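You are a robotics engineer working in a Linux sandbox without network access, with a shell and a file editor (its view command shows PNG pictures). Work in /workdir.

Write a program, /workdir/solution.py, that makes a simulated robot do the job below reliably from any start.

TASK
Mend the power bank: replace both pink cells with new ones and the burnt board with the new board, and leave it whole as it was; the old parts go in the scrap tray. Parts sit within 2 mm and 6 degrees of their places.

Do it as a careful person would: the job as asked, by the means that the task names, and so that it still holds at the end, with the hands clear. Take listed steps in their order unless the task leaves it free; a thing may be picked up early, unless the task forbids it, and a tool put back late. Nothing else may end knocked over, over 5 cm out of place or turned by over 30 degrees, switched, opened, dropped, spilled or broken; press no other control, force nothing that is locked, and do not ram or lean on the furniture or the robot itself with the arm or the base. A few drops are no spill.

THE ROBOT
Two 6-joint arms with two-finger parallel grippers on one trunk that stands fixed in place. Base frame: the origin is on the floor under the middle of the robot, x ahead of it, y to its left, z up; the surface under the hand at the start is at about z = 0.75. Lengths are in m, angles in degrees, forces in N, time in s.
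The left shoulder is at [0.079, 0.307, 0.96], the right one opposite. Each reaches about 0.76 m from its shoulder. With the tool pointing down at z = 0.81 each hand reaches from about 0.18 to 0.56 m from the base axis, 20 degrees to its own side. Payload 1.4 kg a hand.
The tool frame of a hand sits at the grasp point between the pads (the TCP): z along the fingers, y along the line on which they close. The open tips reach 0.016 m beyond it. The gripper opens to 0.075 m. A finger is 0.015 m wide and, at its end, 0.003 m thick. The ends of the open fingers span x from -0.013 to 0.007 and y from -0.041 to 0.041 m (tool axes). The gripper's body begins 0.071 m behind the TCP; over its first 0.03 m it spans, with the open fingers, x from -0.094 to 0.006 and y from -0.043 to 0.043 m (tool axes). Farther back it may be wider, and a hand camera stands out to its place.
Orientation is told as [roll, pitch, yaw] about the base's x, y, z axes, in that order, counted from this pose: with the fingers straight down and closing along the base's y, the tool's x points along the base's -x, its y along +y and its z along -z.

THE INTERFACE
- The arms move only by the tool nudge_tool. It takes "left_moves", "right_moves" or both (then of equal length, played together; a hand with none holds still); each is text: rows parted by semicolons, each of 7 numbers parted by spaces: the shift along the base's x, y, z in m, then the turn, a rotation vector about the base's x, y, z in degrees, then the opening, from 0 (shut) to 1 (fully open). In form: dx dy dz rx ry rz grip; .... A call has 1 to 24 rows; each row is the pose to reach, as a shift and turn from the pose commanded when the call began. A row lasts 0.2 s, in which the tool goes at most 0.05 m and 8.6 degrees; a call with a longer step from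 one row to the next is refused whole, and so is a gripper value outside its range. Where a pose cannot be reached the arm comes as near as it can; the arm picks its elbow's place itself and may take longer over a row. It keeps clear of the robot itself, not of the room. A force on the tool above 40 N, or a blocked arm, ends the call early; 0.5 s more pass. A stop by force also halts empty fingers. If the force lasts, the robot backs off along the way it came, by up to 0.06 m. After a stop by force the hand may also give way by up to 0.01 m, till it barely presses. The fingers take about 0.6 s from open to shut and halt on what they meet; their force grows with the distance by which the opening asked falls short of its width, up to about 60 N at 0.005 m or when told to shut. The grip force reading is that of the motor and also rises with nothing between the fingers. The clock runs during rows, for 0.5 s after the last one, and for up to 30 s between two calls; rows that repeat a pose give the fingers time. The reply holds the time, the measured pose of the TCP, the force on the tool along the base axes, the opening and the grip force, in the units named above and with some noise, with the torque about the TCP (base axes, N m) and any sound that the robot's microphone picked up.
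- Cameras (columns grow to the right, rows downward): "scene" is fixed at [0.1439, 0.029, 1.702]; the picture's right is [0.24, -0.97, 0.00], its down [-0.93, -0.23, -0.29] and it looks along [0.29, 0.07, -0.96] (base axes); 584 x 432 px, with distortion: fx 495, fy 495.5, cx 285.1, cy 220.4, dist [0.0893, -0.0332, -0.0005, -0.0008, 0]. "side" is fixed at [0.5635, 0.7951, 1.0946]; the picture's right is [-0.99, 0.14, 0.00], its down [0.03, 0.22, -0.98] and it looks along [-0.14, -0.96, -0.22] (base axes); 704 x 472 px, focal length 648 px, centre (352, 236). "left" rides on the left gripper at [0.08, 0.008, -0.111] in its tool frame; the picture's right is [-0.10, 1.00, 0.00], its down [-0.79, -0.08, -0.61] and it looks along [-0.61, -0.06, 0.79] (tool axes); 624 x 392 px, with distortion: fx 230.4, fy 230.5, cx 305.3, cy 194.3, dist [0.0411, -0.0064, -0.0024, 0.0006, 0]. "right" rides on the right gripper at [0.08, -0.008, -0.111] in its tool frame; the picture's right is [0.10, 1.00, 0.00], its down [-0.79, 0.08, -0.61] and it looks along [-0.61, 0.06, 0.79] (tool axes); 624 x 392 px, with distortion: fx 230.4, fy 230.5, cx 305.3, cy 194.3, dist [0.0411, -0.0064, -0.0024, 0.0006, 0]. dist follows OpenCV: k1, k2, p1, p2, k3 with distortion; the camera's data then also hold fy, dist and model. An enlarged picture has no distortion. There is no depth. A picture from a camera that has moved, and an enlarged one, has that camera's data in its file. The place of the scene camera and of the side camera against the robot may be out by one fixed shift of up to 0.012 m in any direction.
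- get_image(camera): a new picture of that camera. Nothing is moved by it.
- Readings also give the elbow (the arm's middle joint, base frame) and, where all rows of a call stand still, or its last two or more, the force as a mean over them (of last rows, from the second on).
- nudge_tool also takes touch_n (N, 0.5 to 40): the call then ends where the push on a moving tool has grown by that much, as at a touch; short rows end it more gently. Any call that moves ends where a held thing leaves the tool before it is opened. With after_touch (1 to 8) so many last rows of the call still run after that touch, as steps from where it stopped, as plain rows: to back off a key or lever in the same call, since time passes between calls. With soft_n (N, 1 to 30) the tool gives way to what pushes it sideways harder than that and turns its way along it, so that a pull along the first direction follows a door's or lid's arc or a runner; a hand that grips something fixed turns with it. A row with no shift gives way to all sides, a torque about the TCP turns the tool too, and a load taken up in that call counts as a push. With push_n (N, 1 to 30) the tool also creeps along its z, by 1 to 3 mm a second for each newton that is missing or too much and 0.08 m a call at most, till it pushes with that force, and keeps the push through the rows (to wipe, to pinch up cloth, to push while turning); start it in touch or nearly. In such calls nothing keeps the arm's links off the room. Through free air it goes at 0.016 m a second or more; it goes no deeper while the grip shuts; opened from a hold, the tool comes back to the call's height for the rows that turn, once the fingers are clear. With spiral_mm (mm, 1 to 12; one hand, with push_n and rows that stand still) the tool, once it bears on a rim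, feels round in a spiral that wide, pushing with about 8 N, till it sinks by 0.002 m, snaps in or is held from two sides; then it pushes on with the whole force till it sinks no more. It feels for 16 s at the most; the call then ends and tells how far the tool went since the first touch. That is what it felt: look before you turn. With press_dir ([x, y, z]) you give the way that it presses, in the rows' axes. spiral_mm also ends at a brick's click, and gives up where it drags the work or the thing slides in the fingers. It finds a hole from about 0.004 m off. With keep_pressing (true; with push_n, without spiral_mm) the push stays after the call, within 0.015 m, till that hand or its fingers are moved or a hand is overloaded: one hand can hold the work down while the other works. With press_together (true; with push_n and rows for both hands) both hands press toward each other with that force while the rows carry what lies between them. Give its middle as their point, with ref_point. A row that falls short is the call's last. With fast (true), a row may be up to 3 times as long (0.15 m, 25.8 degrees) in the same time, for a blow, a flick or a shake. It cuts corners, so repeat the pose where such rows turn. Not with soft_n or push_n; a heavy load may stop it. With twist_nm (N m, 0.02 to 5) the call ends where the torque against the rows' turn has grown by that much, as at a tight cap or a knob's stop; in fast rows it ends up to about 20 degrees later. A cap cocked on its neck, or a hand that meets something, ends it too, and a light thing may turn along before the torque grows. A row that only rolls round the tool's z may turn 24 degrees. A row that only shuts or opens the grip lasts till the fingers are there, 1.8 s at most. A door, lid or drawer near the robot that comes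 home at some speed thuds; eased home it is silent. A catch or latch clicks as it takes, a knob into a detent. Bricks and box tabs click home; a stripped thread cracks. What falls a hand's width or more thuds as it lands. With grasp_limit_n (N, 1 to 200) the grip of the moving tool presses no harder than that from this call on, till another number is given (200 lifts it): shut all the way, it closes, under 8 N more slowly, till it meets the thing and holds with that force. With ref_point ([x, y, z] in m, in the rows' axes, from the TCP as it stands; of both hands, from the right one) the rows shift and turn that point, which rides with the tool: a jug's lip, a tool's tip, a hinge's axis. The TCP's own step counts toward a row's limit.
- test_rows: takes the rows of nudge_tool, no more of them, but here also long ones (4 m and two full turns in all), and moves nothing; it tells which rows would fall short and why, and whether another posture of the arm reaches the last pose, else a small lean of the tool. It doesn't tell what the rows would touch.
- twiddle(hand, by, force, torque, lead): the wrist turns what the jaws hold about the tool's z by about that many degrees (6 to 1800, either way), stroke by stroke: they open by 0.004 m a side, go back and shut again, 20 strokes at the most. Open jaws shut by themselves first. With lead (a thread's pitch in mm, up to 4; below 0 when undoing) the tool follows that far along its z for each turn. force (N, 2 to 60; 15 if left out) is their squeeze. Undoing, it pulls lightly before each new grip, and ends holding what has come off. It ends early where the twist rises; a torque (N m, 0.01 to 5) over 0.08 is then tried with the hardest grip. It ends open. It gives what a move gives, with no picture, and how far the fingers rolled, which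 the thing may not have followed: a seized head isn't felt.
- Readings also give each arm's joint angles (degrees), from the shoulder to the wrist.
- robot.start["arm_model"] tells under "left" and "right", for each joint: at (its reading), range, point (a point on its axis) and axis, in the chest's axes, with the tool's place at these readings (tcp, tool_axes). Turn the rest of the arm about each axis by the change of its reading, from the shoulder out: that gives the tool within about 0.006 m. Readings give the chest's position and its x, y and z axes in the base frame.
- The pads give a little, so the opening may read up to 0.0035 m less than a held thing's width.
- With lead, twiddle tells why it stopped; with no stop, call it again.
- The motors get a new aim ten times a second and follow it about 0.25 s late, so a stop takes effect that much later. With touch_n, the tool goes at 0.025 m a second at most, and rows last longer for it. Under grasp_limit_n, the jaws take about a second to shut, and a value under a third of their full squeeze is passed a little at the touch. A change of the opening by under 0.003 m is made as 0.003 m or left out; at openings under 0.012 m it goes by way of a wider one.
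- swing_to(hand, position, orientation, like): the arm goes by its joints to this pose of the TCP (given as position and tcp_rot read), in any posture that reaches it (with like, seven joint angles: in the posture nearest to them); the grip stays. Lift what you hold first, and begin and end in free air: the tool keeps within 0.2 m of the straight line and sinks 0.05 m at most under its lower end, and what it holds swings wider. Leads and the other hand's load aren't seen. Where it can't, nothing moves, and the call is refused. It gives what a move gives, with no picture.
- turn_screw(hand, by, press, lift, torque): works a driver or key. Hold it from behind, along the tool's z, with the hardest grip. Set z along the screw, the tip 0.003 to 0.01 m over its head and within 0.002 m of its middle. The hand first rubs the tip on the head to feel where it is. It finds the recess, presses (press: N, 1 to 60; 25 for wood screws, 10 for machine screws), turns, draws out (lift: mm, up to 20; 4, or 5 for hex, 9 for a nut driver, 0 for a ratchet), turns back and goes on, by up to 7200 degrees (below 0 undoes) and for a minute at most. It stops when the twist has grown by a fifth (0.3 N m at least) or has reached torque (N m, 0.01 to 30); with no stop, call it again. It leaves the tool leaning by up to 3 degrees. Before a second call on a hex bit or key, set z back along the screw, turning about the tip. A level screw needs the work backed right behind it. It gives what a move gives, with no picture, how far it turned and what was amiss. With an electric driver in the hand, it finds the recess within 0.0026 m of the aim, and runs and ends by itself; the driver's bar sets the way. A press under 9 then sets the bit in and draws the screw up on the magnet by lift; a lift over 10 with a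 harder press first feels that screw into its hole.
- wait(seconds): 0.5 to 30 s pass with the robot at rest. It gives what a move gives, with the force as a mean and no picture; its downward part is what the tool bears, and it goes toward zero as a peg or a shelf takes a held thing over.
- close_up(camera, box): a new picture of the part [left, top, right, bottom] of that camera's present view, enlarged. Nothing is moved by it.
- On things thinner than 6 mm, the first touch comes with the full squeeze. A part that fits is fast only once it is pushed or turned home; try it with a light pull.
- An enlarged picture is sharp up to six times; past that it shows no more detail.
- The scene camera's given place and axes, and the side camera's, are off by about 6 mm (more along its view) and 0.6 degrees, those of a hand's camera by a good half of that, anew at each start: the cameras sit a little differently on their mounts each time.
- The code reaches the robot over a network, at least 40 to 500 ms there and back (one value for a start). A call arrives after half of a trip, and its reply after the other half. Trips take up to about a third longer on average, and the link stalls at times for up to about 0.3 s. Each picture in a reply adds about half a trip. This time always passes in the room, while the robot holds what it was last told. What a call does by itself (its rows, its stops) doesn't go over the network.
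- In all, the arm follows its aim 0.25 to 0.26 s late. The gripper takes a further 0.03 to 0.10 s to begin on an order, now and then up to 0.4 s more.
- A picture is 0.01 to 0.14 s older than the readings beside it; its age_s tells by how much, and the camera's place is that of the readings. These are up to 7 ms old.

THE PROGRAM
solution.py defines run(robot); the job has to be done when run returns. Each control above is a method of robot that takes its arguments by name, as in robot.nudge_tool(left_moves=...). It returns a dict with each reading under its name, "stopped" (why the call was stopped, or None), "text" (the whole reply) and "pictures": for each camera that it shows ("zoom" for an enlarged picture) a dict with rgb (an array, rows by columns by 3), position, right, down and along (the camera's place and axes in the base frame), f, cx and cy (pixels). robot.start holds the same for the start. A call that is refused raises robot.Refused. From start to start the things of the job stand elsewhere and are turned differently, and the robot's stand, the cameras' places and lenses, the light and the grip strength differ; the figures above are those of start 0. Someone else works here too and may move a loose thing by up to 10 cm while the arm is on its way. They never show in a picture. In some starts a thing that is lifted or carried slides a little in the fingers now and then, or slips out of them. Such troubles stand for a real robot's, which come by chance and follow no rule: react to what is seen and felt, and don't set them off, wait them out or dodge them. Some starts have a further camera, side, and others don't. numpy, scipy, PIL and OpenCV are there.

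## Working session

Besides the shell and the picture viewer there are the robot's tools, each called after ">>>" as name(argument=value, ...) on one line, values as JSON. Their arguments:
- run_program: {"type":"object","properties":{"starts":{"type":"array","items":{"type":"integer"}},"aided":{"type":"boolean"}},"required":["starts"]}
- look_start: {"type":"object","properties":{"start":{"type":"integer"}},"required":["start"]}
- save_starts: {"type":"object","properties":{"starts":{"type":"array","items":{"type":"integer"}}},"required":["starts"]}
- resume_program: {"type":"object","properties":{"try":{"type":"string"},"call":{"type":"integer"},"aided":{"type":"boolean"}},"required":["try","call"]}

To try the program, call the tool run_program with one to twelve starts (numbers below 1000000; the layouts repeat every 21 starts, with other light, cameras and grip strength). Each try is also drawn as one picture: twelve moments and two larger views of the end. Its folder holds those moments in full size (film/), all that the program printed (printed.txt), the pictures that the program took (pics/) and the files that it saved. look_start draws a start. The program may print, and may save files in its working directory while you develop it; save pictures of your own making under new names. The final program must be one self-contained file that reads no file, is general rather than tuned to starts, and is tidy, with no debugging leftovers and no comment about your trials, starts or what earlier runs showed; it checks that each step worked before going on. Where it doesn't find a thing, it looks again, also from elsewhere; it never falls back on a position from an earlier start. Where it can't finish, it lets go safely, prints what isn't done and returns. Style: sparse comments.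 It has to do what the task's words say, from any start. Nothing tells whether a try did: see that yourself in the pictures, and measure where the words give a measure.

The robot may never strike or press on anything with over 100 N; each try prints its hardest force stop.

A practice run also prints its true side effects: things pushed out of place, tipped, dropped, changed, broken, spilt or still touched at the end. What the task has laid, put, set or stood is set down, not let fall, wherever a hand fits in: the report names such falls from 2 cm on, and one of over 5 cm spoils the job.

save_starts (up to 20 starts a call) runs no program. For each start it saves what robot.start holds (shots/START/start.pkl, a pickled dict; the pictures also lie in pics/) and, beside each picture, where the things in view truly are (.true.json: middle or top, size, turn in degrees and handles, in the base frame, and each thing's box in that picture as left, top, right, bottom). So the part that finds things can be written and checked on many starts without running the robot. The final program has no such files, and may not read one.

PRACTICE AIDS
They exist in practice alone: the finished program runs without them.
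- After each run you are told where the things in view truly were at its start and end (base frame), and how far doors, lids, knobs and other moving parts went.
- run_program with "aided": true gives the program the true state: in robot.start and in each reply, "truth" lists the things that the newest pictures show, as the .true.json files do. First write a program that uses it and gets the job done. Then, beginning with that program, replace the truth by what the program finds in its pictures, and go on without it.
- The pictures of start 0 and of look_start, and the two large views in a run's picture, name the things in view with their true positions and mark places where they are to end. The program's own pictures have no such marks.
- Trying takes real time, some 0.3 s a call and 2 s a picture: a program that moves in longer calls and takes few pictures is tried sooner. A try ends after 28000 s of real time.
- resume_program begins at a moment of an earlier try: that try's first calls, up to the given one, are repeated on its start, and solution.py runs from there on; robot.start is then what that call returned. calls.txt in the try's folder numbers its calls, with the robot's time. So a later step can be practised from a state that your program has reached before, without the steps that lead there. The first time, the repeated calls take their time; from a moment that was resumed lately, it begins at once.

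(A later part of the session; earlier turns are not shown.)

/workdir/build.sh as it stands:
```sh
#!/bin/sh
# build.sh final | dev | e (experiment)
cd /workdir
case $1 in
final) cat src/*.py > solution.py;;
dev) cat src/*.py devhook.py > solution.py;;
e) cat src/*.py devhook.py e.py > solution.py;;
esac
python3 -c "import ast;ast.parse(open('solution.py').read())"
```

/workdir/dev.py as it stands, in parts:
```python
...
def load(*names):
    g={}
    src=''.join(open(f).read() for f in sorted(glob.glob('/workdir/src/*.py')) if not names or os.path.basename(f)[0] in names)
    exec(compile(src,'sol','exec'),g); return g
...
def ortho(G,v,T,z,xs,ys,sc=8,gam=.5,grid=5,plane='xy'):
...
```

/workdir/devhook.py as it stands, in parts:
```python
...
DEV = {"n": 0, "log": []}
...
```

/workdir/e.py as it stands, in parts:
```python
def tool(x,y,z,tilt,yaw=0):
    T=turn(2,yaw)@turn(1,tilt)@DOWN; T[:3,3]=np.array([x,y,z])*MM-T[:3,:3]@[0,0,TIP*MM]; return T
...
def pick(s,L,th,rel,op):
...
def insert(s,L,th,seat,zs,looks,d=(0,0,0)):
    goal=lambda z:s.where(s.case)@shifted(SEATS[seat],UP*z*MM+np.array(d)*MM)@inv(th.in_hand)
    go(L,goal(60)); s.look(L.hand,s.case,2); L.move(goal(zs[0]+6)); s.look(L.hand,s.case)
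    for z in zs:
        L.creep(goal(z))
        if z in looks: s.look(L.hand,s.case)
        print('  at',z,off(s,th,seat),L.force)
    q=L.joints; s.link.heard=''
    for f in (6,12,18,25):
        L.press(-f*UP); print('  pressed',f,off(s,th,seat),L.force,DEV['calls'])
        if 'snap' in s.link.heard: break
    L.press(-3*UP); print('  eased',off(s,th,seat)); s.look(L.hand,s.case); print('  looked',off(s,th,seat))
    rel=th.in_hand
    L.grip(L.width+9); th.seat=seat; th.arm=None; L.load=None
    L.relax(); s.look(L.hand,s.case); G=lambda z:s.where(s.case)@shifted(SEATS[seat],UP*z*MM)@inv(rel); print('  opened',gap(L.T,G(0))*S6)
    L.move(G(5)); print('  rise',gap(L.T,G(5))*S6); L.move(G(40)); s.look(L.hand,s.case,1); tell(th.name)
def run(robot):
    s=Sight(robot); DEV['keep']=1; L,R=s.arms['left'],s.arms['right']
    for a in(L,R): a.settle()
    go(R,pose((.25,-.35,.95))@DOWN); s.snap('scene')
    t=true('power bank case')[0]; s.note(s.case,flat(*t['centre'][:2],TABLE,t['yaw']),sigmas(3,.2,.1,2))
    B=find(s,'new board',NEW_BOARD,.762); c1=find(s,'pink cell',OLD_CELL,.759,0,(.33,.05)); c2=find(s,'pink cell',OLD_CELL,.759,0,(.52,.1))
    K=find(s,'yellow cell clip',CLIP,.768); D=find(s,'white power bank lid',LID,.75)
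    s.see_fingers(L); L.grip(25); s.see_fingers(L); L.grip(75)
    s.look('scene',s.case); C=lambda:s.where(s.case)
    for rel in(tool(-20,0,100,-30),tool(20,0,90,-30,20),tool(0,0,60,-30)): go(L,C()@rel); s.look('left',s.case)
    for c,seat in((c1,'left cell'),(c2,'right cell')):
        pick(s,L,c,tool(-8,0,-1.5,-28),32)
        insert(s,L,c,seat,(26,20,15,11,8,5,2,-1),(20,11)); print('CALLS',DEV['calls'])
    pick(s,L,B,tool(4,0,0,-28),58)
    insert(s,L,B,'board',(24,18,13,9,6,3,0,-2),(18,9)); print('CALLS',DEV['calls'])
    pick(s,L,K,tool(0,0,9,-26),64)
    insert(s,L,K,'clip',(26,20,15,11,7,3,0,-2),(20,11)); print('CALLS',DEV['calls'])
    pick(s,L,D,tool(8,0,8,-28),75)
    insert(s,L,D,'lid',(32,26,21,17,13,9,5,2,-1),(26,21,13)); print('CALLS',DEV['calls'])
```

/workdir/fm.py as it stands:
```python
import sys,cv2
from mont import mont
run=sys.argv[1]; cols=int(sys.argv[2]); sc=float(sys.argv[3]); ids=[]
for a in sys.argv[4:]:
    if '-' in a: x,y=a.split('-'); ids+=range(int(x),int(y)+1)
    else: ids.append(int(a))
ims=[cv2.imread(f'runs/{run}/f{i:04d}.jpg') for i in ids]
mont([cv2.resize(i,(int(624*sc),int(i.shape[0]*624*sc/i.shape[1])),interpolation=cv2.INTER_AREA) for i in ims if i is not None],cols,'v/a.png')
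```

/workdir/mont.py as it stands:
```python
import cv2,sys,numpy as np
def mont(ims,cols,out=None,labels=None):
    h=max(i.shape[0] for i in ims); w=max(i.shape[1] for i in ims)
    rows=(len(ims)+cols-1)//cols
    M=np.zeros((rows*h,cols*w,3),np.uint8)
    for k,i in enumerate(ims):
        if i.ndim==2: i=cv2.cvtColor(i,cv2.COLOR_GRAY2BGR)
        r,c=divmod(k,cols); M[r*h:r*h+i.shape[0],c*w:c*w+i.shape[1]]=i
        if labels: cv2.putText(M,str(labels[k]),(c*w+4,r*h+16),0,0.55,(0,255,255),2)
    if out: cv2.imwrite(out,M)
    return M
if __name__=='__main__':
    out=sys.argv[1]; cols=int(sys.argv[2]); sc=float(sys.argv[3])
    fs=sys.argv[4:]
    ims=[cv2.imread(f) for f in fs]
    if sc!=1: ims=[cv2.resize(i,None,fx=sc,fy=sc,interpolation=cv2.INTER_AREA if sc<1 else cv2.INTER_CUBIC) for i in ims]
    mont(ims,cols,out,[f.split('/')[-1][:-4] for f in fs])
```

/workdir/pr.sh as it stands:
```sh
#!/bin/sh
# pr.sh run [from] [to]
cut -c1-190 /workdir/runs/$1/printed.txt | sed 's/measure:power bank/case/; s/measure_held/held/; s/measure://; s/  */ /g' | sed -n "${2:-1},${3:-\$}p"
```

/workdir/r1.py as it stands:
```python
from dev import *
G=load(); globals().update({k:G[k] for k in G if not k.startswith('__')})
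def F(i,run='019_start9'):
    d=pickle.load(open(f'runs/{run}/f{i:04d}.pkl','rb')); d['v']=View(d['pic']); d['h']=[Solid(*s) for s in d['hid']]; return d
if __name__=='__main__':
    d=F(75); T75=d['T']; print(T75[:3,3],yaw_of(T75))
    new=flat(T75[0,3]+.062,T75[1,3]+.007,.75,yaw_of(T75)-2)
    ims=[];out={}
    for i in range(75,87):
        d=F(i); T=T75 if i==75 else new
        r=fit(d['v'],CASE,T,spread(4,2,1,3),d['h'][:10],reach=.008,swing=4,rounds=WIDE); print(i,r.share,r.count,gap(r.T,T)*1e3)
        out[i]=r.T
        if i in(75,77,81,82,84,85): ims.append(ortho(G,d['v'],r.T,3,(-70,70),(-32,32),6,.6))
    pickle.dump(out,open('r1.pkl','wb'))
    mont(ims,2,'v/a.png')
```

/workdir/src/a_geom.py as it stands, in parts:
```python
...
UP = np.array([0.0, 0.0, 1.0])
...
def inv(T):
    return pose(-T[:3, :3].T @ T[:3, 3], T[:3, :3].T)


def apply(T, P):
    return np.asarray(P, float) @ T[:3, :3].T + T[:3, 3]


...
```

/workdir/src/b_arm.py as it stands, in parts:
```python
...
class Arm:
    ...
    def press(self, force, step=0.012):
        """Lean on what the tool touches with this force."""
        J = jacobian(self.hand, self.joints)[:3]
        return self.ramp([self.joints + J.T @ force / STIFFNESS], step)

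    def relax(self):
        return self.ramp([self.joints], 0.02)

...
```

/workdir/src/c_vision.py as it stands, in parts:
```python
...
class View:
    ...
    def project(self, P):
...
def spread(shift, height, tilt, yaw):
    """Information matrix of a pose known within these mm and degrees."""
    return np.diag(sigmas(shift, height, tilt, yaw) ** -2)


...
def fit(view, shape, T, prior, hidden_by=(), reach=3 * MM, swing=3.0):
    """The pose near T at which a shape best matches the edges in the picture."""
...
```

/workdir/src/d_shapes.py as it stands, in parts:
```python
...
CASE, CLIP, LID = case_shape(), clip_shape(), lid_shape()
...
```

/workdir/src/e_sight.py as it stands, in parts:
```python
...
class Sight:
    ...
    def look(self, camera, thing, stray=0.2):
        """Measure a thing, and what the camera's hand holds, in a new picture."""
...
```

>>> resume_program(try="019_start9", call=232, aided=true)

```text
start 9: the program ran to its end; ended at 550 s after 251 calls; force stops 0; side effects: none; picture: runs/028_start9/film.png
truly, at the start (base frame, m): power bank case middle [0.412, -0.057, 0.763], turned -92.0 degrees; new board middle [0.439, 0.094, 0.766], turned -70.0 degrees; new green cell middle [0.559, -0.13, 0.759], turned 34.0 degrees; new green cell middle [0.282, 0.107, 0.759], turned -116.0 degrees; white power bank lid middle [0.412, -0.043, 0.768], turned -92.0 degrees; burnt board middle [0.413, -0.006, 0.763], turned -92.0 degrees; scrap tray top [0.405, -0.215, 0.754], turned -90.0 degrees; red scrap tray middle [0.405, -0.215, 0.765], turned -90.0 degrees; white spares tray middle [0.414, 0.128, 0.756], turned -70.0 degrees; large water bottle middle [0.638, -0.371, 0.907], turned -50.0 degrees; blue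 bottle cap middle [0.638, -0.371, 1.061], turned -50.0 degrees; warmer switch middle [0.587, 0.064, 0.783], slid to -0.0 (shut 0.0, open 0.016)
truly, at the end (base frame, m): power bank case middle [0.47, -0.047, 0.763], turned -91.0 degrees; new board middle [0.47, 0.004, 0.764], turned -96.0 degrees; new green cell middle [0.559, -0.13, 0.759], turned 34.0 degrees; new green cell middle [0.282, 0.107, 0.759], turned -116.0 degrees; yellow cell clip middle [0.47, -0.047, 0.767], turned -90.0 degrees; white power bank lid middle [0.47, -0.033, 0.768], turned -90.0 degrees; pink cell middle [0.486, -0.047, 0.763], turned -91.0 degrees; pink cell middle [0.453, -0.047, 0.763], turned -91.0 degrees; burnt board middle [0.387, 0.039, 0.757], turned -92.0 degrees; scrap tray top [0.405, -0.215, 0.754], turned -90.0 degrees; warmer switch middle [0.587, 0.064, 0.783], slid to -0.0 (shut 0.0, open 0.016); white spares tray middle [0.414, 0.128, 0.756], turned -70.0 degrees; red scrap tray middle [0.405, -0.215, 0.765], turned -90.0 degrees; screen warmer middle [0.67, 0.13, 0.785], turned -90.0 degrees; white glue spreader middle [0.75, -0.111, 0.753], turned -82.0 degrees; blue opening pick middle [0.589, 0.285, 0.75], turned -81.0 degrees
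truly, parts that move: warmer switch slides from 0 (shut) to 16 (open) mm: -0 at the start, -0 to -0 on the way, -0 at the end
ft measure:power bank 0.56 186 [ 0.6  0.7 -0.   0.   0.   0.1] chi 0.1
   fit 82 c226 left measure_held:white power bank lid 0.92 169 [ 0.7 -0.1  0.3 -0.2  0.3  0. ] chi 0.5
   fit 83 c226 left measure:power bank 0.53 138 [-4.6  1.1  2.7 -0.  -0.2 -5. ] chi 3.2
   fit 84 c226 left measure:power bank 0.49 128 [ 0.3  0.7  2.2 -0.4 -0.  -0. ] chi 1.5
  at 32 [ 1.44 -1.46 31.4  -0.32  0.08 -0.36] [ 0.55 -0.61 -2.1 ]
   fit 85 c229 left measure_held:white power bank lid 0.93 170 [ 0.8  0.3 -0.2 -0.1  0.2  0.2] chi 0.7
   fit 86 c229 left measure:power bank 0.59 120 [ 1.   1.8  2.6 -0.6  0.1  0. ] chi 2.1
   fit 87 c229 left measure:power bank 0.59 120 [ 1.   1.8  2.6 -0.6  0.1  0.1] chi 2.0
  at 26 [-0.33 -0.09 26.26 -0.29  0.09 -0.06] [ 0.95 -1.28 -3.94]
   fit 88 c231 left measure_held:white power bank lid 0.93 169 [ 0.7  0.2  0.1 -0.2  0.2  0.1] chi 0.6
   fit 89 c231 left measure:power bank 0.63 115 [ 0.8  1.5  2.6 -0.6  0.2  0. ] chi 2.1
  at 21 [ 0.98 -0.85 20.7  -0.1  -0.07 -0.14] [ 0.7  -0.85 -2.77]
  at 17 [-0.77 -0.86 16.63 -0.28  0.02 -0.12] [ 0.91 -1.01 -3.11]
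   fit 90 c234 left measure_held:white power bank lid 0.92 168 [ 1.   0.1  0.3 -0.2  0.2  0.1] chi 0.8
   fit 91 c234 left measure:power bank 0.63 93 [ 0.3  0.7  1.8 -0.6  0.   0.1] chi 1.8
  at 13 [-0.33 -0.3  10.65  0.15 -0.03 -0.09] [0.18 0.04 0.03]
  at 9 [ 0.36  0.06  9.8   0.23 -0.14  0.16] [0.11 0.16 0.2 ]
  at 5 [-0.97 -0.52  2.91 -0.11  0.15  0.19] [0.01 0.24 0.79]
  at 2 [ 0.07  0.15  1.99 -0.11  0.04  0.18] [ 0.22 -0.07 -0.28]
  at -1 [ 0.12 -0.13  0.71 -0.11  0.14  0.19] [ 0.48 -0.49 -1.34]
  pressed 6 [ 0.24 -0.53 -1.14 -0.37  0.42  0.26] [ 0.23 -0.4  -7.11] 239
  pressed 12 [-0.75 -1.1  -2.53 -0.73  0.81  0.19] [  0.32  -0.64 -13.6 ] 240
  >> c241 nudge_tool None ['heard: snap']
  pressed 18 [-0.77 -1.75 -4.12 -0.91  0.91  0.21] [ -0.01   0.06 -17.91] 241
  eased [ 2.75 -0.07 -1.18 -0.35  0.21  0.06]
  w   fit 92 c245 left measure_held:white power bank lid 0.92 142 [ 0.9  0.1  0.  -0.3  0.2  0.2] chi 0.7
   fit 93 c245 left measure:power bank 0.77 112 [-0.1 -0.8 -0.5 -0.   0.3 -0.5] chi 0.9
  looked [ 1.65 -0.22 -1.6  -0.43  0.1   0.4 ]
   fit 94 c248 left measure:power bank 0.83 286 [-0.6 -1.7 -1.1 -0.1 -0.2  0.8] chi 1.6
  opened [-3.27  3.15 -8.45  0.88  1.68 -0.03]
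  rise [-1.22  0.63 -2.95  0.28  0.7   0.13]
   fit 95 c251 left measure:power bank 0.83 250 [-0.6 -1.8  0.1 -0.3 -0.4  0.2] chi 1.3
TRUE [0.47, -0.047, 0.763] -91.0 [(array([-14.,  -0.,  18.]), 1.0, 0)]
CALLS 251
```

```bash
cd /workdir; ./pr.sh 028_start9 | grep -v "^ fit" | grep -v "^ at [12][0-9]\|^ at [5-9]" | cut -c1-110
```

```text
 at grasp [-0.52 0.31 -0.09 0.06 0.11 0.16]
grip 16.9
in hand moved [-0.09 0.87 0.1 0.3 0.14 0.58]
 w w w w w w fit 16 c54 left held:pink cell 0.73 56 [ 1.1 -0.3 -0.5 0. -0. -0.4] chi 0.9
 at 2 [-0.25 -0.46 1.69 0.07 0.08 -0.21] [ 0.08 -0.02 0.74]
 at -1 [-0.28 0.15 0.1 0.07 0.08 -0.21] [ 0.29 -0.44 -0.36]
 pressed 6 [-0.91 -0.19 -0.63 -0.12 0.38 -0.09] [ 0.19 -0.44 -6.97] 62
 >> c63 nudge_tool None ['heard: snap']
 pressed 12 [-2.43 -0.61 -2. -0.12 0.58 -0.09] [ -0.28 0.28 -10.54] 63
 eased [-0.86 -0.52 -0.28 -0.03 0.28 -0.15]
 looked [-1. 0.16 0.4 0.09 0.37 0.03]
 opened [-0.57 1.69 -0.9 0.1 -0.23 -0.02]
 rise [-0.43 1.32 -0.57 0.13 0.3 0. ]
TRUE [0.474, -0.048, 0.763] -94.0 [(array([-0., 16., 13.]), 0.0, 1), (array([-155., 40., 9.]), 1.0, 0)]
CALLS 71
 w fit 27 c84 left pink cell 0.85 97 [ 0. -0.6 -0.5 -0.1 -0. -0.1] chi 0.5
 at grasp [ 0.46 -0.16 -1.38 -0.05 0.05 0.04]
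grip 16.9
in hand moved [ 0.47 0.87 0.24 0.16 -0.07 0.3 ]
 w fit 29 c94 left held:pink cell 0.76 57 [ 0.9 -0. -1. -0.2 0. -0.5] chi 1.0
 at 2 [ 0.82 -1.12 0.84 -0.09 -0.15 -0.09] [ 0.19 -0.13 -0.35]
 at -1 [-0.27 0.08 0.38 -0.09 -0.05 0.02] [ 0.43 -0.62 -1.63]
 pressed 6 [-0.76 -0.76 -0.59 -0.19 0.15 0.09] [-0.06 0.09 -5.43] 107
 >> c108 nudge_tool None ['heard: snap']
 pressed 12 [-1.61 -1.04 -1.8 -0.2 0.45 -0. ] [ -0.05 -0.13 -11.9 ] 108
 eased [ 1.05 -0.96 0.32 -0.1 0.06 -0.16]
 looked [-0.08 -0.21 0.14 -0.13 0.05 0.16]
 opened [ 1.2 0.59 0.37 0.22 0.27 -0.1 ]
 rise [-0.15 0.62 -2.59 0.02 0.21 -0.16]
TRUE [0.473, -0.049, 0.763] -93.0 [(array([ 0., 16., 13.]), 0.0, 1), (array([ -0., -17., 13.]), 0.0, 0)]
CALLS 116
 at grasp [-1.28 0.1 -0.51 0.14 0.28 -0.05]
grip 44.6
 w fit 45 c135 left held:new board 0.74 112 [ 1. -0.1 -0.1 -0. 0.5 -0.3] chi 0.8
in hand moved [-0.22 0.87 0.17 0.43 0.09 0.04]
 w fit 47 c141 left held:new board 0.85 114 [ 1. 0.2 0.1 0. 0.4 -0.2] chi 0.7
 at 3 [-0.17 -0.63 3.44 0.05 -0.11 -0.09] [ 0.15 -0.4 -0.96]
 at 0 [-0.29 -0.34 2.35 0.05 -0.21 -0.09] [ 0.26 -0.46 -1.21]
 at -2 [ 0.57 0.09 2.41 -0.05 -0.21 -0.14] [ 0.74 -1.02 -3.24]
 pressed 6 [ 0.19 -0.78 1.59 -0.05 -0.21 -0.04] [-0.24 0.44 -4.52] 152
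 pressed 12 [-0.98 -1.14 0.66 0.12 0.09 -0.03] [ -0.29 0.2 -10.66] 153
 pressed 18 [-0.73 -2.27 -0.44 0.2 -0. -0.09] [ -0.32 0.68 -15.94] 154
 pressed 25 [-2.02 -5.81 -2.88 -0.44 0.39 -0.1 ] [ -0.07 0.22 -24.09] 155
 eased [ 1.01 -0.84 1.5 0.47 -0.89 0.03]
 looked [ 0.5 0.42 2.15 0.6 -1.15 0.15]
 opened [ 3.73 -1.93 1.59 -0.94 -0.51 -1.65]
 rise [ 0.6 -0.48 -0.65 -0.08 -0.22 0.04]
TRUE [0.469, -0.046, 0.763] -91.0 [(array([-51., 0., 14.]), 5.0, 0)]
CALLS 163
 at grasp [-0.19 0.14 -0.33 0.21 0.04 -0.16]
grip 50.0
in hand moved [-0.55 1.32 0.26 -0.07 -0.48 -0.03]
 at 3 [ 0.1 0.12 2.11 -0.04 0.11 -0. ] [ 0.35 -0.61 -1.95]
 at 0 [ 0.67 0.39 2.09 0.15 -0.09 -0.02] [ 0.42 -0.69 -2.33]
 at -2 [ 0.35 1.33 1.91 0.24 -0.09 0.02] [ 0.62 -1.16 -3.75]
 pressed 6 [ 0.81 -0.55 0.35 0.05 0.2 0.04] [ 0.04 0.09 -5.56] 195
 pressed 12 [ 0.38 -1.4 -0.38 -0.04 0.3 0. ] [ -0.06 0.14 -11.37] 196
 >> c197 nudge_tool None ['heard: snap']
 pressed 18 [-1.22 -2.1 -2.54 -0.23 0.6 0.02] [ -0.13 0.05 -17.43] 197
 eased [ 1.26 -0.73 0.2 0.05 0.1 0.14]
 looked [-0.57 0.11 0.24 -0.13 0.17 0.29]
 opened [-3.44 4.89 -8.2 1.31 1.13 0.36]
 rise [ 0.15 0.1 -1.22 0.3 0.39 -0.04]
TRUE [0.469, -0.047, 0.763] -91.0 [(array([ 0., 0., 17.]), 0.0, 0)]
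CALLS 205
 at grasp [-0.3 0.61 0.38 0.15 0.04 0.03]
grip 57.2
in hand moved [-0.09 0.85 -0.06 0.08 -0.04 -0.15]
 at 32 [ 1.44 -1.46 31.4 -0.32 0.08 -0.36] [ 0.55 -0.61 -2.1 ]
 at 2 [ 0.07 0.15 1.99 -0.11 0.04 0.18] [ 0.22 -0.07 -0.28]
 at -1 [ 0.12 -0.13 0.71 -0.11 0.14 0.19] [ 0.48 -0.49 -1.34]
 pressed 6 [ 0.24 -0.53 -1.14 -0.37 0.42 0.26] [ 0.23 -0.4 -7.11] 239
 pressed 12 [-0.75 -1.1 -2.53 -0.73 0.81 0.19] [ 0.32 -0.64 -13.6 ] 240
 >> c241 nudge_tool None ['heard: snap']
 pressed 18 [-0.77 -1.75 -4.12 -0.91 0.91 0.21] [ -0.01 0.06 -17.91] 241
 eased [ 2.75 -0.07 -1.18 -0.35 0.21 0.06]
 w fit 92 c245 left held:white power bank lid 0.92 142 [ 0.9 0.1 0. -0.3 0.2 0.2] chi 0.7
 looked [ 1.65 -0.22 -1.6 -0.43 0.1 0.4 ]
 opened [-3.27 3.15 -8.45 0.88 1.68 -0.03]
 rise [-1.22 0.63 -2.95 0.28 0.7 0.13]
TRUE [0.47, -0.047, 0.763] -91.0 [(array([-14., -0., 18.]), 1.0, 0)]
CALLS 251
```

```bash
cd /workdir; ./pr.sh 028_start9 | grep  "fit" | sed -n 44,60p | cut -c1-100; python3 - <<'E'
from r1 import *
ims=[]
for i in (46,48,52,54,55,56):
    d=F(i,'028_start9'); T=d['T']
    if 'held' in d['name']: T=F(i+1,'028_start9')['T']
    v=d['v']; u=v.project(apply(T,[(-.05,0,.008)]))[0]
    im=(255*(v.rgb[:,:,::-1]/255)**.55).astype(np.uint8)
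    x0=int(np.clip(u[0]-170,0,624-340)); y0=int(np.clip(u[1]-100,0,392-200))
    ims.append(cv2.resize(im[y0:y0+200,x0:x0+340],None,fx=2.5,fy=2.5,interpolation=cv2.INTER_CUBIC))
mont(ims,2,'v/a.png')
E
```

```text
 fit 44 c127 left new board 0.74 114 [ 0.3 -0.7 -0.6 -0.1 0.5 -0.5] chi 0.9
 w fit 45 c135 left held:new board 0.74 112 [ 1. -0.1 -0.1 -0. 0.5 -0.3] chi 0.8
 fit 46 c137 left case 0.79 279 [-1.6 -0.3 -0. 0.1 0.1 -0.1] chi 0.5
 w fit 47 c141 left held:new board 0.85 114 [ 1. 0.2 0.1 0. 0.4 -0.2] chi 0.7
 fit 48 c141 left case 0.78 285 [-0.1 0.5 -0.3 0.2 0.3 -0. ] chi 0.7
 fit 49 c144 left held:new board 0.86 113 [ 1. 0.2 0. 0.2 0.4 -0.2] chi 0.8
 fit 50 c144 left case 0.85 219 [-0. 0.7 -0.1 0.1 0.3 -0.1] chi 0.8
 fit 51 c147 left held:new board 0.85 111 [ 0.5 -0.9 0.1 -0. 0.4 -0.2] chi 0.7
 fit 52 c147 left case 0.75 220 [ 0.2 0.4 -0.1 0.2 0.3 0. ] chi 0.7
 fit 53 c157 left held:new board 0.86 114 [ 0.6 -0.5 0.1 -0.3 0.4 -0.2] chi 0.6
 fit 54 c157 left case 0.70 237 [-1.5 -0.1 -1. 0.2 0.3 -0.2] chi 1.1
 fit 55 c160 left case 0.62 327 [-1.8 2.8 1.1 -0. -0. 1.9] chi 3.3
 fit 56 c163 left case 0.67 411 [-1.3 1. 0.3 -0. 0.1 0.5] chi 0.9
 fit 57 c166 left yellow cell clip 0.84 107 [ 3.7 1. 0.5 -0.5 0.2 -0.9] chi 0.8
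 fit 58 c168 left yellow cell clip 0.85 110 [ 1.2 1.3 -0.8 0.3 -0.1 0.3] chi 1.0
 fit 59 c171 left yellow cell clip 0.84 112 [ 0.2 0.4 -0.2 0.4 0.2 -0.2] chi 0.5
 fit 60 c174 left yellow cell clip 0.85 113 [-0.1 0.3 -0.2 0.3 0.4 -0.6] chi 0.7
```

View /workdir/v/a.png

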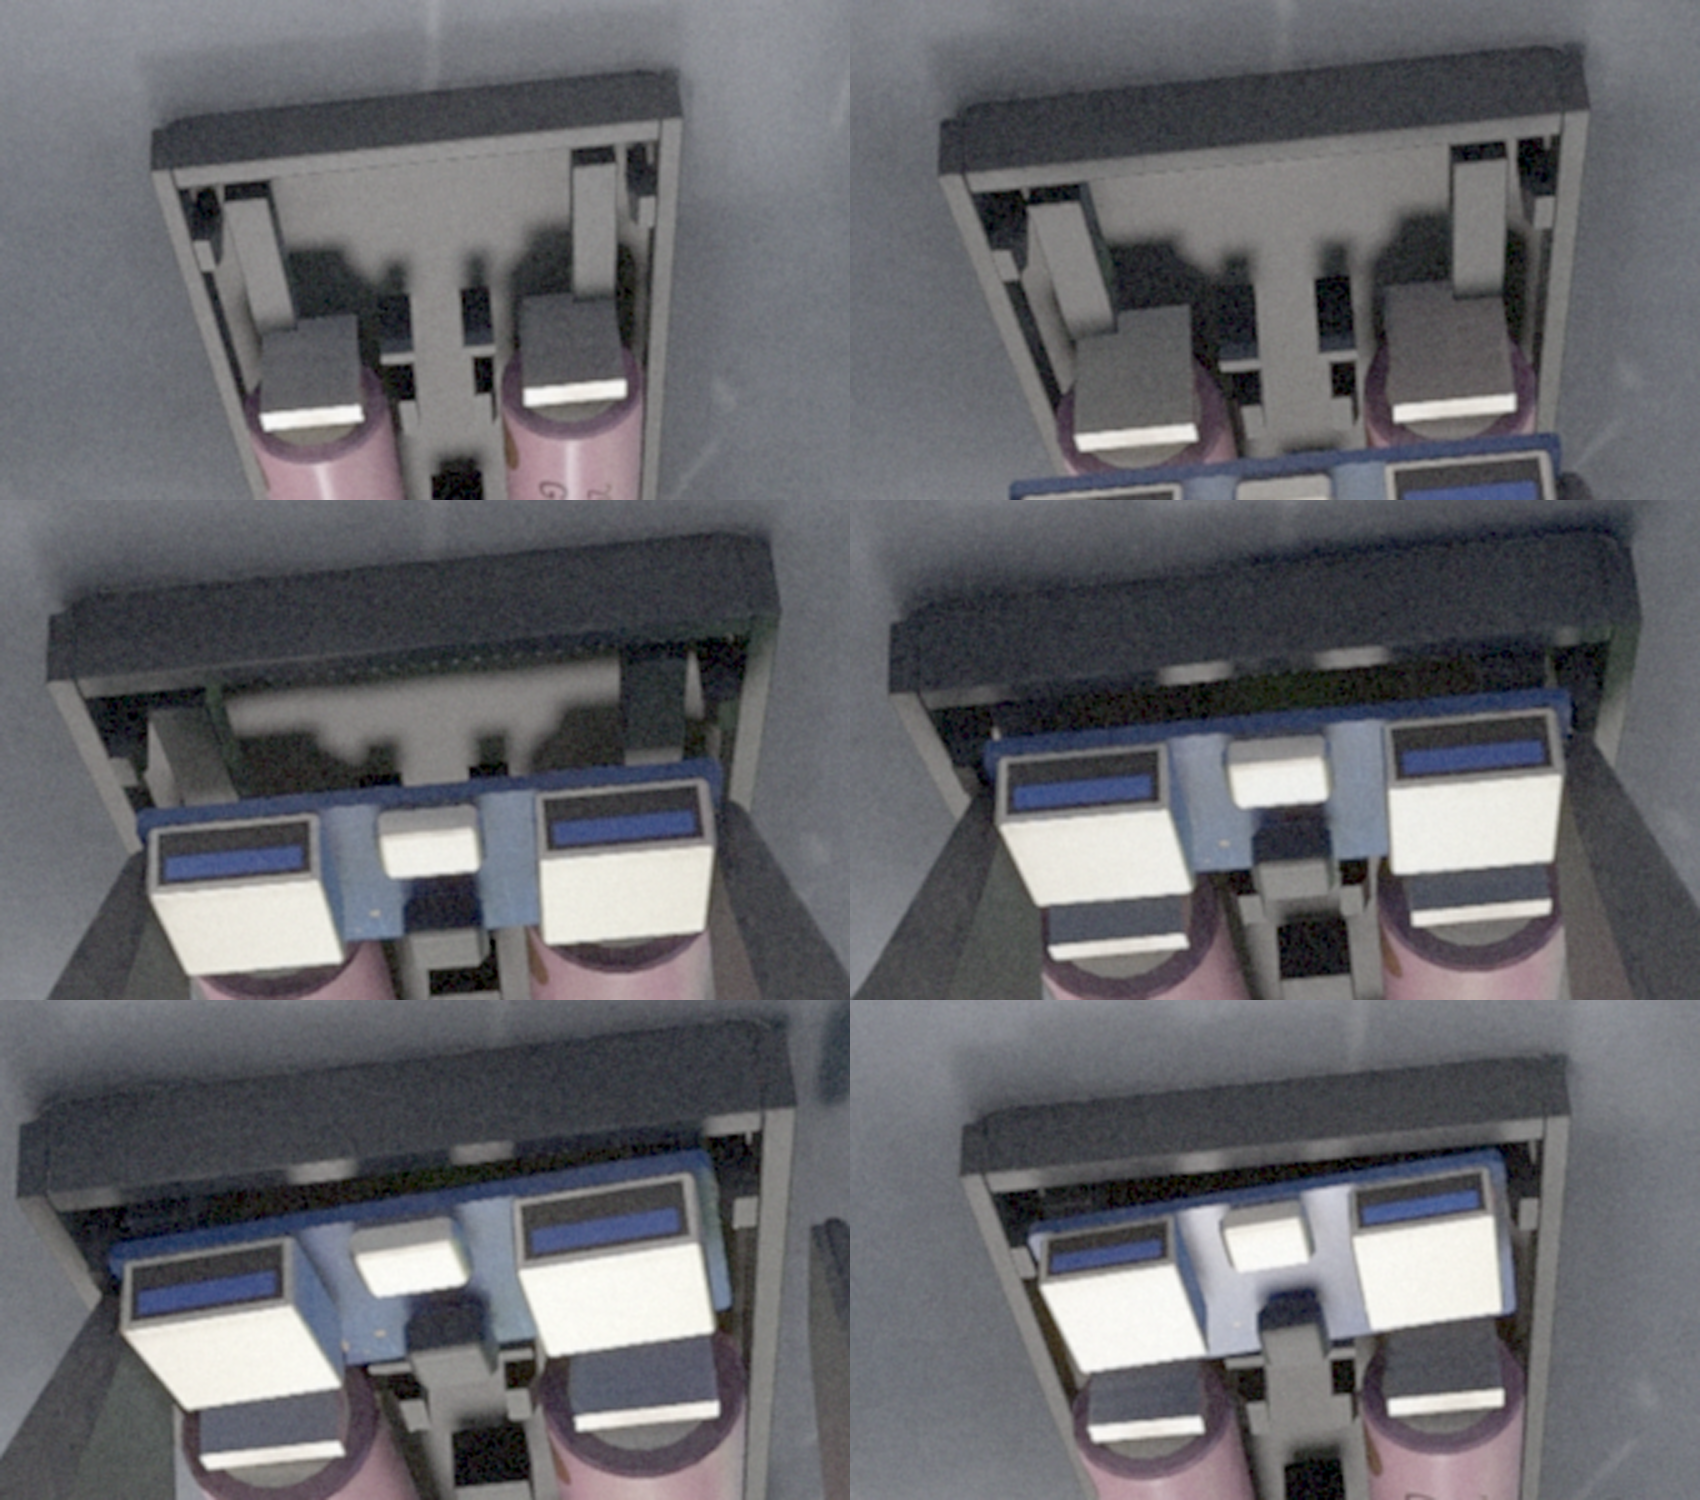

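```bash
cd /workdir; python3 - <<'E'
from r1 import *
out=pickle.load(open('r1.pkl','rb'))
ims=[]
for run,i in (('028_start9',46),('028_start9',48),('019_start9',75),('019_start9',82),('019_start9',84),('019_start9',85)):
    d=F(i,run); T=d['T'] if run[2]=='8' else out[i]
    if run[2]=='9': T=fit(d['v'],CASE,T,spread(3,2,1,3),d['h'][:10],reach=.004).T
    print(apply(inv(T),d['v'].eye)*1e3)
    ims.append(ortho(G,d['v'],T,10,(-70,-25),(-32,32),12,.5))
mont(ims,3,'v/a.png')
E
```

```text
[-176.86    6.43  143.55]
[-175.88    6.37  110.75]
[-87.7  -21.27 213.67]
[ 79.17 -47.43 217.7 ]
[ 92.34   1.08 170.74]
[103.92 -51.84 128.5 ]
```

View /workdir/v/a.png

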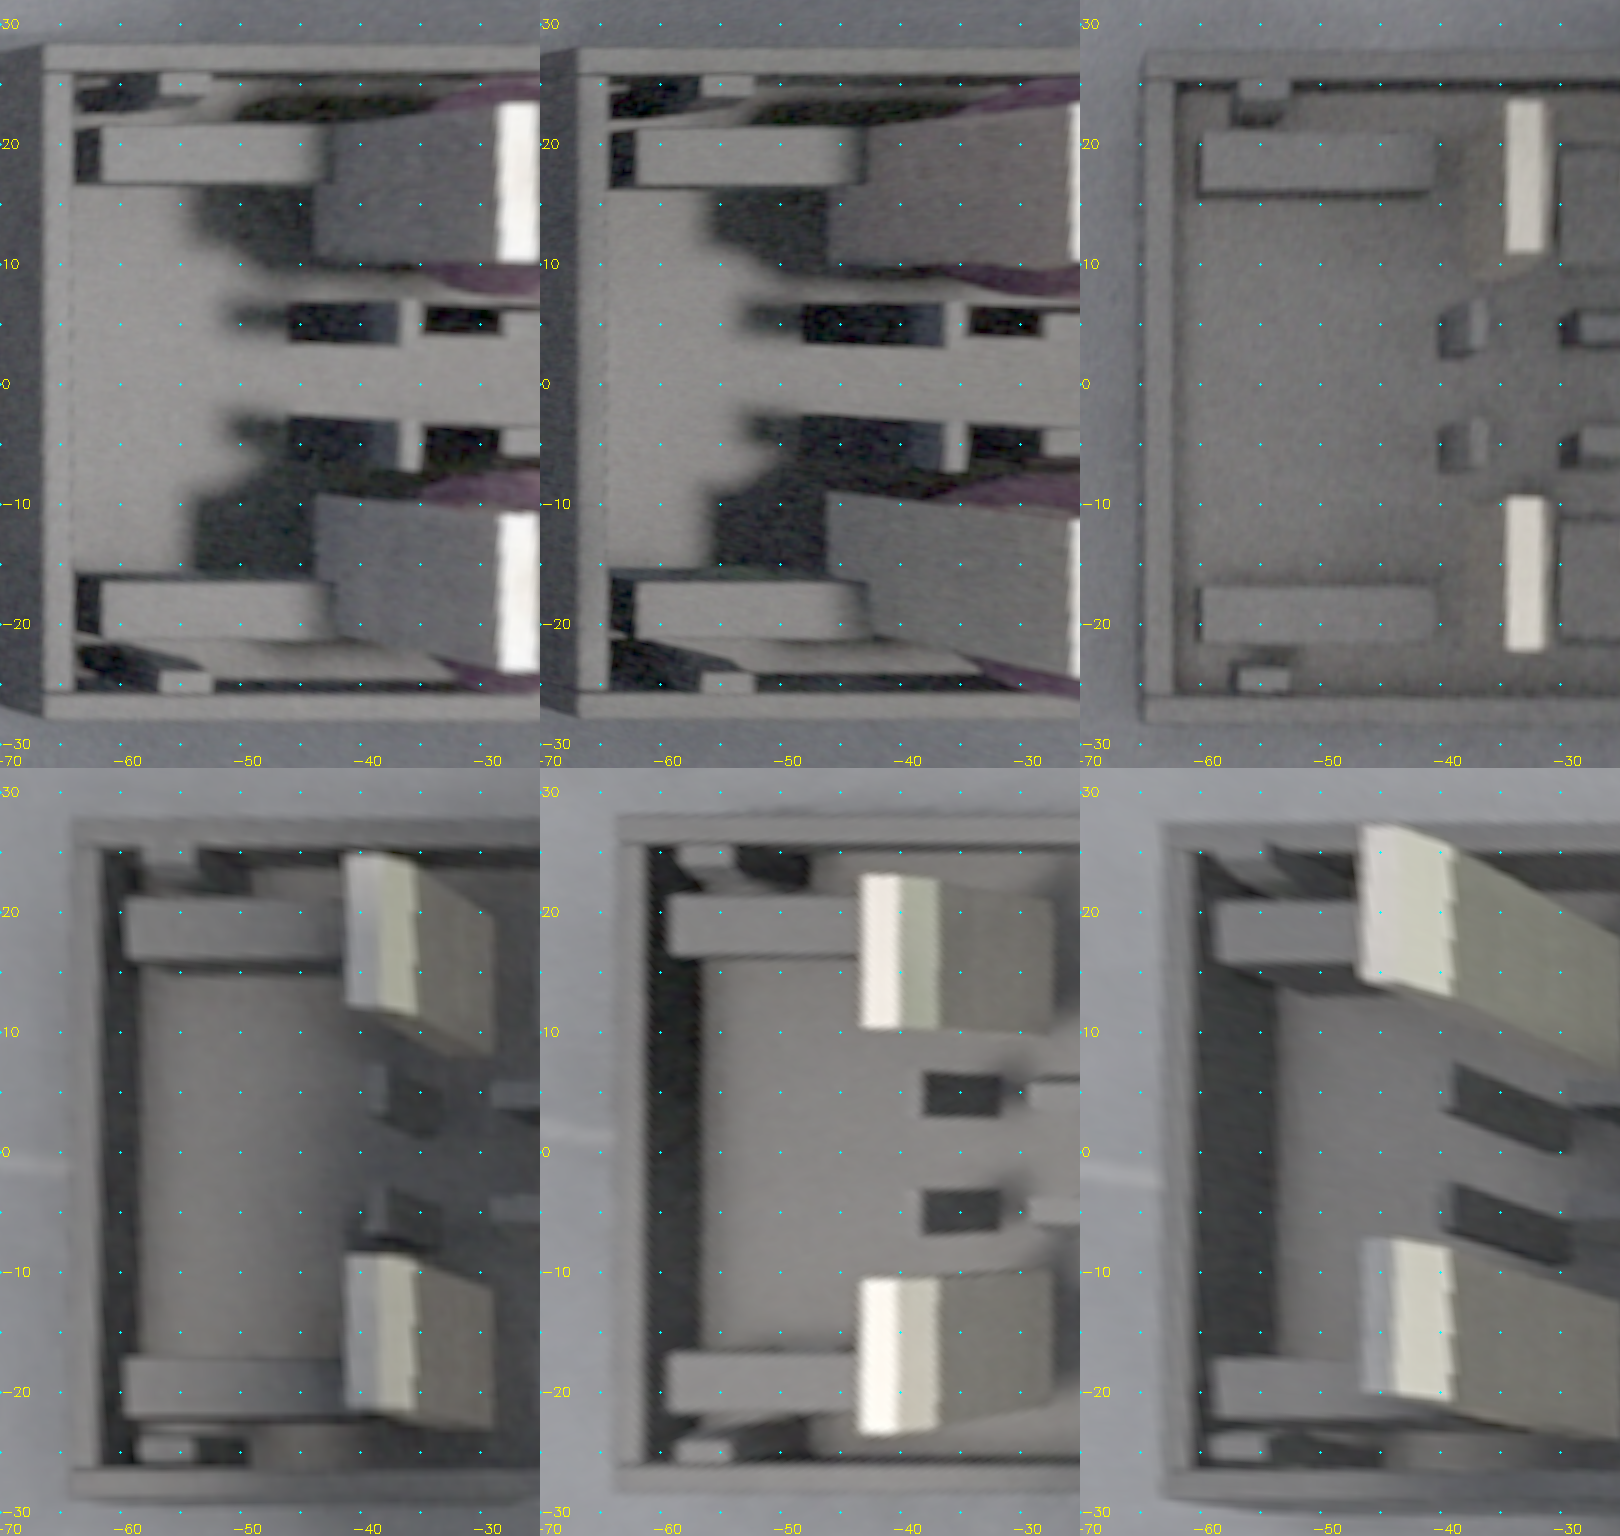

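```bash
cd /workdir; python3 - <<'E'
p='e.py'; s=open(p).read()
a=s.index("    for c,seat in((c1")
s=s[:a]+'''    pick(s,L,B,tool(1,0,4.4,-28),56)
    insert(s,L,B,'board',(24,18,13,9,6,3,0,-2),(18,9)); print('CALLS',DEV['calls'])
'''
s=s.replace("L.press(-3*UP); print('  eased'","L.press(-2*UP); L.relax(); print('  eased'").replace("    L.relax(); s.look(L.hand,s.case); G=","    s.look(L.hand,s.case); G=")
open(p,'w').write(s)
E
./build.sh e
```

```text
(no output)
```

>>> resume_program(try="019_start9", call=232, aided=true)

```text
start 9: the program ran to its end; ended at 337 s after 73 calls; force stops 0; side effects: none; picture: runs/029_start9/film.png
truly, at the start (base frame, m): power bank case middle [0.412, -0.057, 0.763], turned -92.0 degrees; new board middle [0.439, 0.094, 0.766], turned -70.0 degrees; new green cell middle [0.559, -0.13, 0.759], turned 34.0 degrees; new green cell middle [0.282, 0.107, 0.759], turned -116.0 degrees; white power bank lid middle [0.412, -0.043, 0.768], turned -92.0 degrees; burnt board middle [0.413, -0.006, 0.763], turned -92.0 degrees; scrap tray top [0.405, -0.215, 0.754], turned -90.0 degrees; red scrap tray middle [0.405, -0.215, 0.765], turned -90.0 degrees; white spares tray middle [0.414, 0.128, 0.756], turned -70.0 degrees; large water bottle middle [0.638, -0.371, 0.907], turned -50.0 degrees; blue bottle cap middle [0.638, -0.371, 1.061], turned -50.0 degrees; warmer switch middle [0.587, 0.064, 0.783], slid to -0.0 (shut 0.0, open 0.016)
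truly, at the end (base frame, m): power bank case middle [0.474, -0.049, 0.763], turned -94.0 degrees; new board middle [0.477, 0.0, 0.765], turned -93.0 degrees; new green cell middle [0.559, -0.13, 0.759], turned 34.0 degrees; new green cell middle [0.282, 0.107, 0.759], turned -116.0 degrees; yellow cell clip middle [0.327, -0.029, 0.775], turned -90.0 degrees; white power bank lid middle [0.326, -0.031, 0.759], turned -92.0 degrees; pink cell middle [0.339, 0.053, 0.759], turned -92.0 degrees; pink cell middle [0.525, 0.104, 0.759], turned -93.0 degrees; burnt board middle [0.387, 0.039, 0.757], turned -92.0 degrees; scrap tray top [0.405, -0.215, 0.754], turned -90.0 degrees; warmer switch middle [0.587, 0.064, 0.783], slid to -0.0 (shut 0.0, open 0.016); white spares tray middle [0.414, 0.128, 0.756], turned -70.0 degrees; screen warmer middle [0.67, 0.13, 0.785], turned -90.0 degrees; red scrap tray middle [0.405, -0.215, 0.765], turned -90.0 degrees; white glue spreader middle [0.75, -0.111, 0.753], turned -82.0 degrees; blue opening pick middle [0.589, 0.285, 0.75], turned -81.0 degrees
truly, parts that move: warmer switch slides from 0 (shut) to 16 (open) mm: -0 at the start, -0 to -0 on the way, -0 at the end
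oard 0.80 124 [-0.4 -1.6 -0.7  0.   0.2 -0.1] chi 1.0
   fit 10 c30 left measure:new board 0.76 119 [-0.2 -0.8 -0.5 -0.   0.4 -0.3] chi 0.8
 at grasp [-0.82  0.33 -1.13  0.14  0.38  0.06]
grip 42.5
   fit 11 c36 left measure_held:new board 0.75 110 [ 1.7 -1.1  0.  -0.   0.1 -0.3] chi 1.5
in hand moved [-1.07  1.18  0.15  0.24  0.11  0.22]
  w  w  w  w  w  w   fit 12 c49 left measure:power bank 0.84 242 [-0.9 -0.3 -0.   0.2  0.7 -0.3] chi 1.1
   fit 13 c51 left measure_held:new board 0.85 105 [ 0.5 -1.9  0.1 -0.2  0.3 -0.5] chi 1.5
   fit 14 c51 left measure:power bank 0.83 269 [-0.5  0.2  0.1  0.2  0.7 -0.3] chi 1.2
  at 24 [-0.18 -0.81 21.35 -0.08  0.08 -0.12] [-0.21 -0.16  0.11]
   fit 15 c54 left measure_held:new board 0.85 104 [ 0.6 -1.8  0.3  0.1  0.2 -0.4] chi 1.4
   fit 16 c54 left measure:power bank 0.78 218 [-0.   0.2  0.1  0.2  0.5 -0.1] chi 1.0
  at 18 [ 0.86  0.01 19.46  0.17  0.09 -0.11] [-0.   -0.42 -0.89]
  at 13 [ 0.73 -0.26 14.48  0.24  0.1  -0.06] [-0.14 -0.28 -0.24]
   fit 17 c57 left measure_held:new board 0.85 107 [ 1.  -1.7  0.2  0.   0.1 -0.4] chi 1.4
   fit 18 c57 left measure:power bank 0.66 186 [ 1.2  1.3 -0.1  0.2  0.3  0.1] chi 1.1
  at 9 [ 0.93 -2.18  7.79 -0.3  -0.   -0.42] [ 0.16 -0.48 -0.81]
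  at 6 [ 0.13 -0.96  3.95 -0.12 -0.1  -0.3 ] [ 0.01 -0.05  0.21]
  at 3 [ 0.7  -0.21  3.28 -0.04 -0.11  0.06] [ 0.07 -0.08 -0.13]
  at 0 [ 1.    0.03  3.21  0.05 -0.2   0.1 ] [ 0.25 -0.22 -0.87]
  at -2 [ 0.4   1.29  2.72  0.14 -0.2   0.06] [ 0.55 -0.76 -2.66]
  pressed 6 [ 0.87  0.3   2.46 -0.14 -0.11  0.14] [ 0.21 -0.13 -6.51] 62
  pressed 12 [ 1.03 -0.87  1.12 -0.4  -0.11 -0.  ] [  0.07   0.08 -11.91] 63
  pressed 18 [ 0.22 -1.82 -1.45 -0.76 -0.01 -0.08] [ -0.01  -0.   -18.01] 64
  pressed 25 [-1.77 -4.19 -4.48 -1.22  0.37  0.01] [ -0.2    0.23 -23.85] 65
  eased [ 1.62  0.31  1.54 -0.39 -0.8   0.19]
   fit 19 c68 left measure_held:new board 0.68 90 [ 1.   2.6  3.6 -3.  -1.   1.8] chi 4.0
   fit 20 c68 left measure:power bank 0.64 205 [ 0.4 -0.5 -0.1  0.1  0.3 -0.2] chi 0.8
  looked [-2.13 -0.71  4.46  0.16 -4.14  1.15]
   fit 21 c70 left measure:power bank 0.51 262 [0.4 2.4 0.8 0.1 0.3 0.2] chi 1.9
   fit 22 c70 left measure:power bank 0.51 258 [0.4 2.6 0.8 0.2 0.3 0.3] chi 1.1
  opened [-0.94  3.73  3.63 -4.04  0.26  1.21]
  rise [-0.96  0.2  -0.01  0.06  0.08 -0.19]
   fit 23 c73 left measure:power bank 0.63 358 [ 0.7 -0.9  0.4  0.   0.2 -0. ] chi 0.7
TRUE [0.474, -0.049, 0.763] -94.0 [(array([-49.,  -0.,  15.]), 1.0, 5)]
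CALLS 73
```

```bash
cd /workdir; python3 fm.py 029_start9 2 1.4 17 18 19 20 21 23
```

```text
(no output)
```

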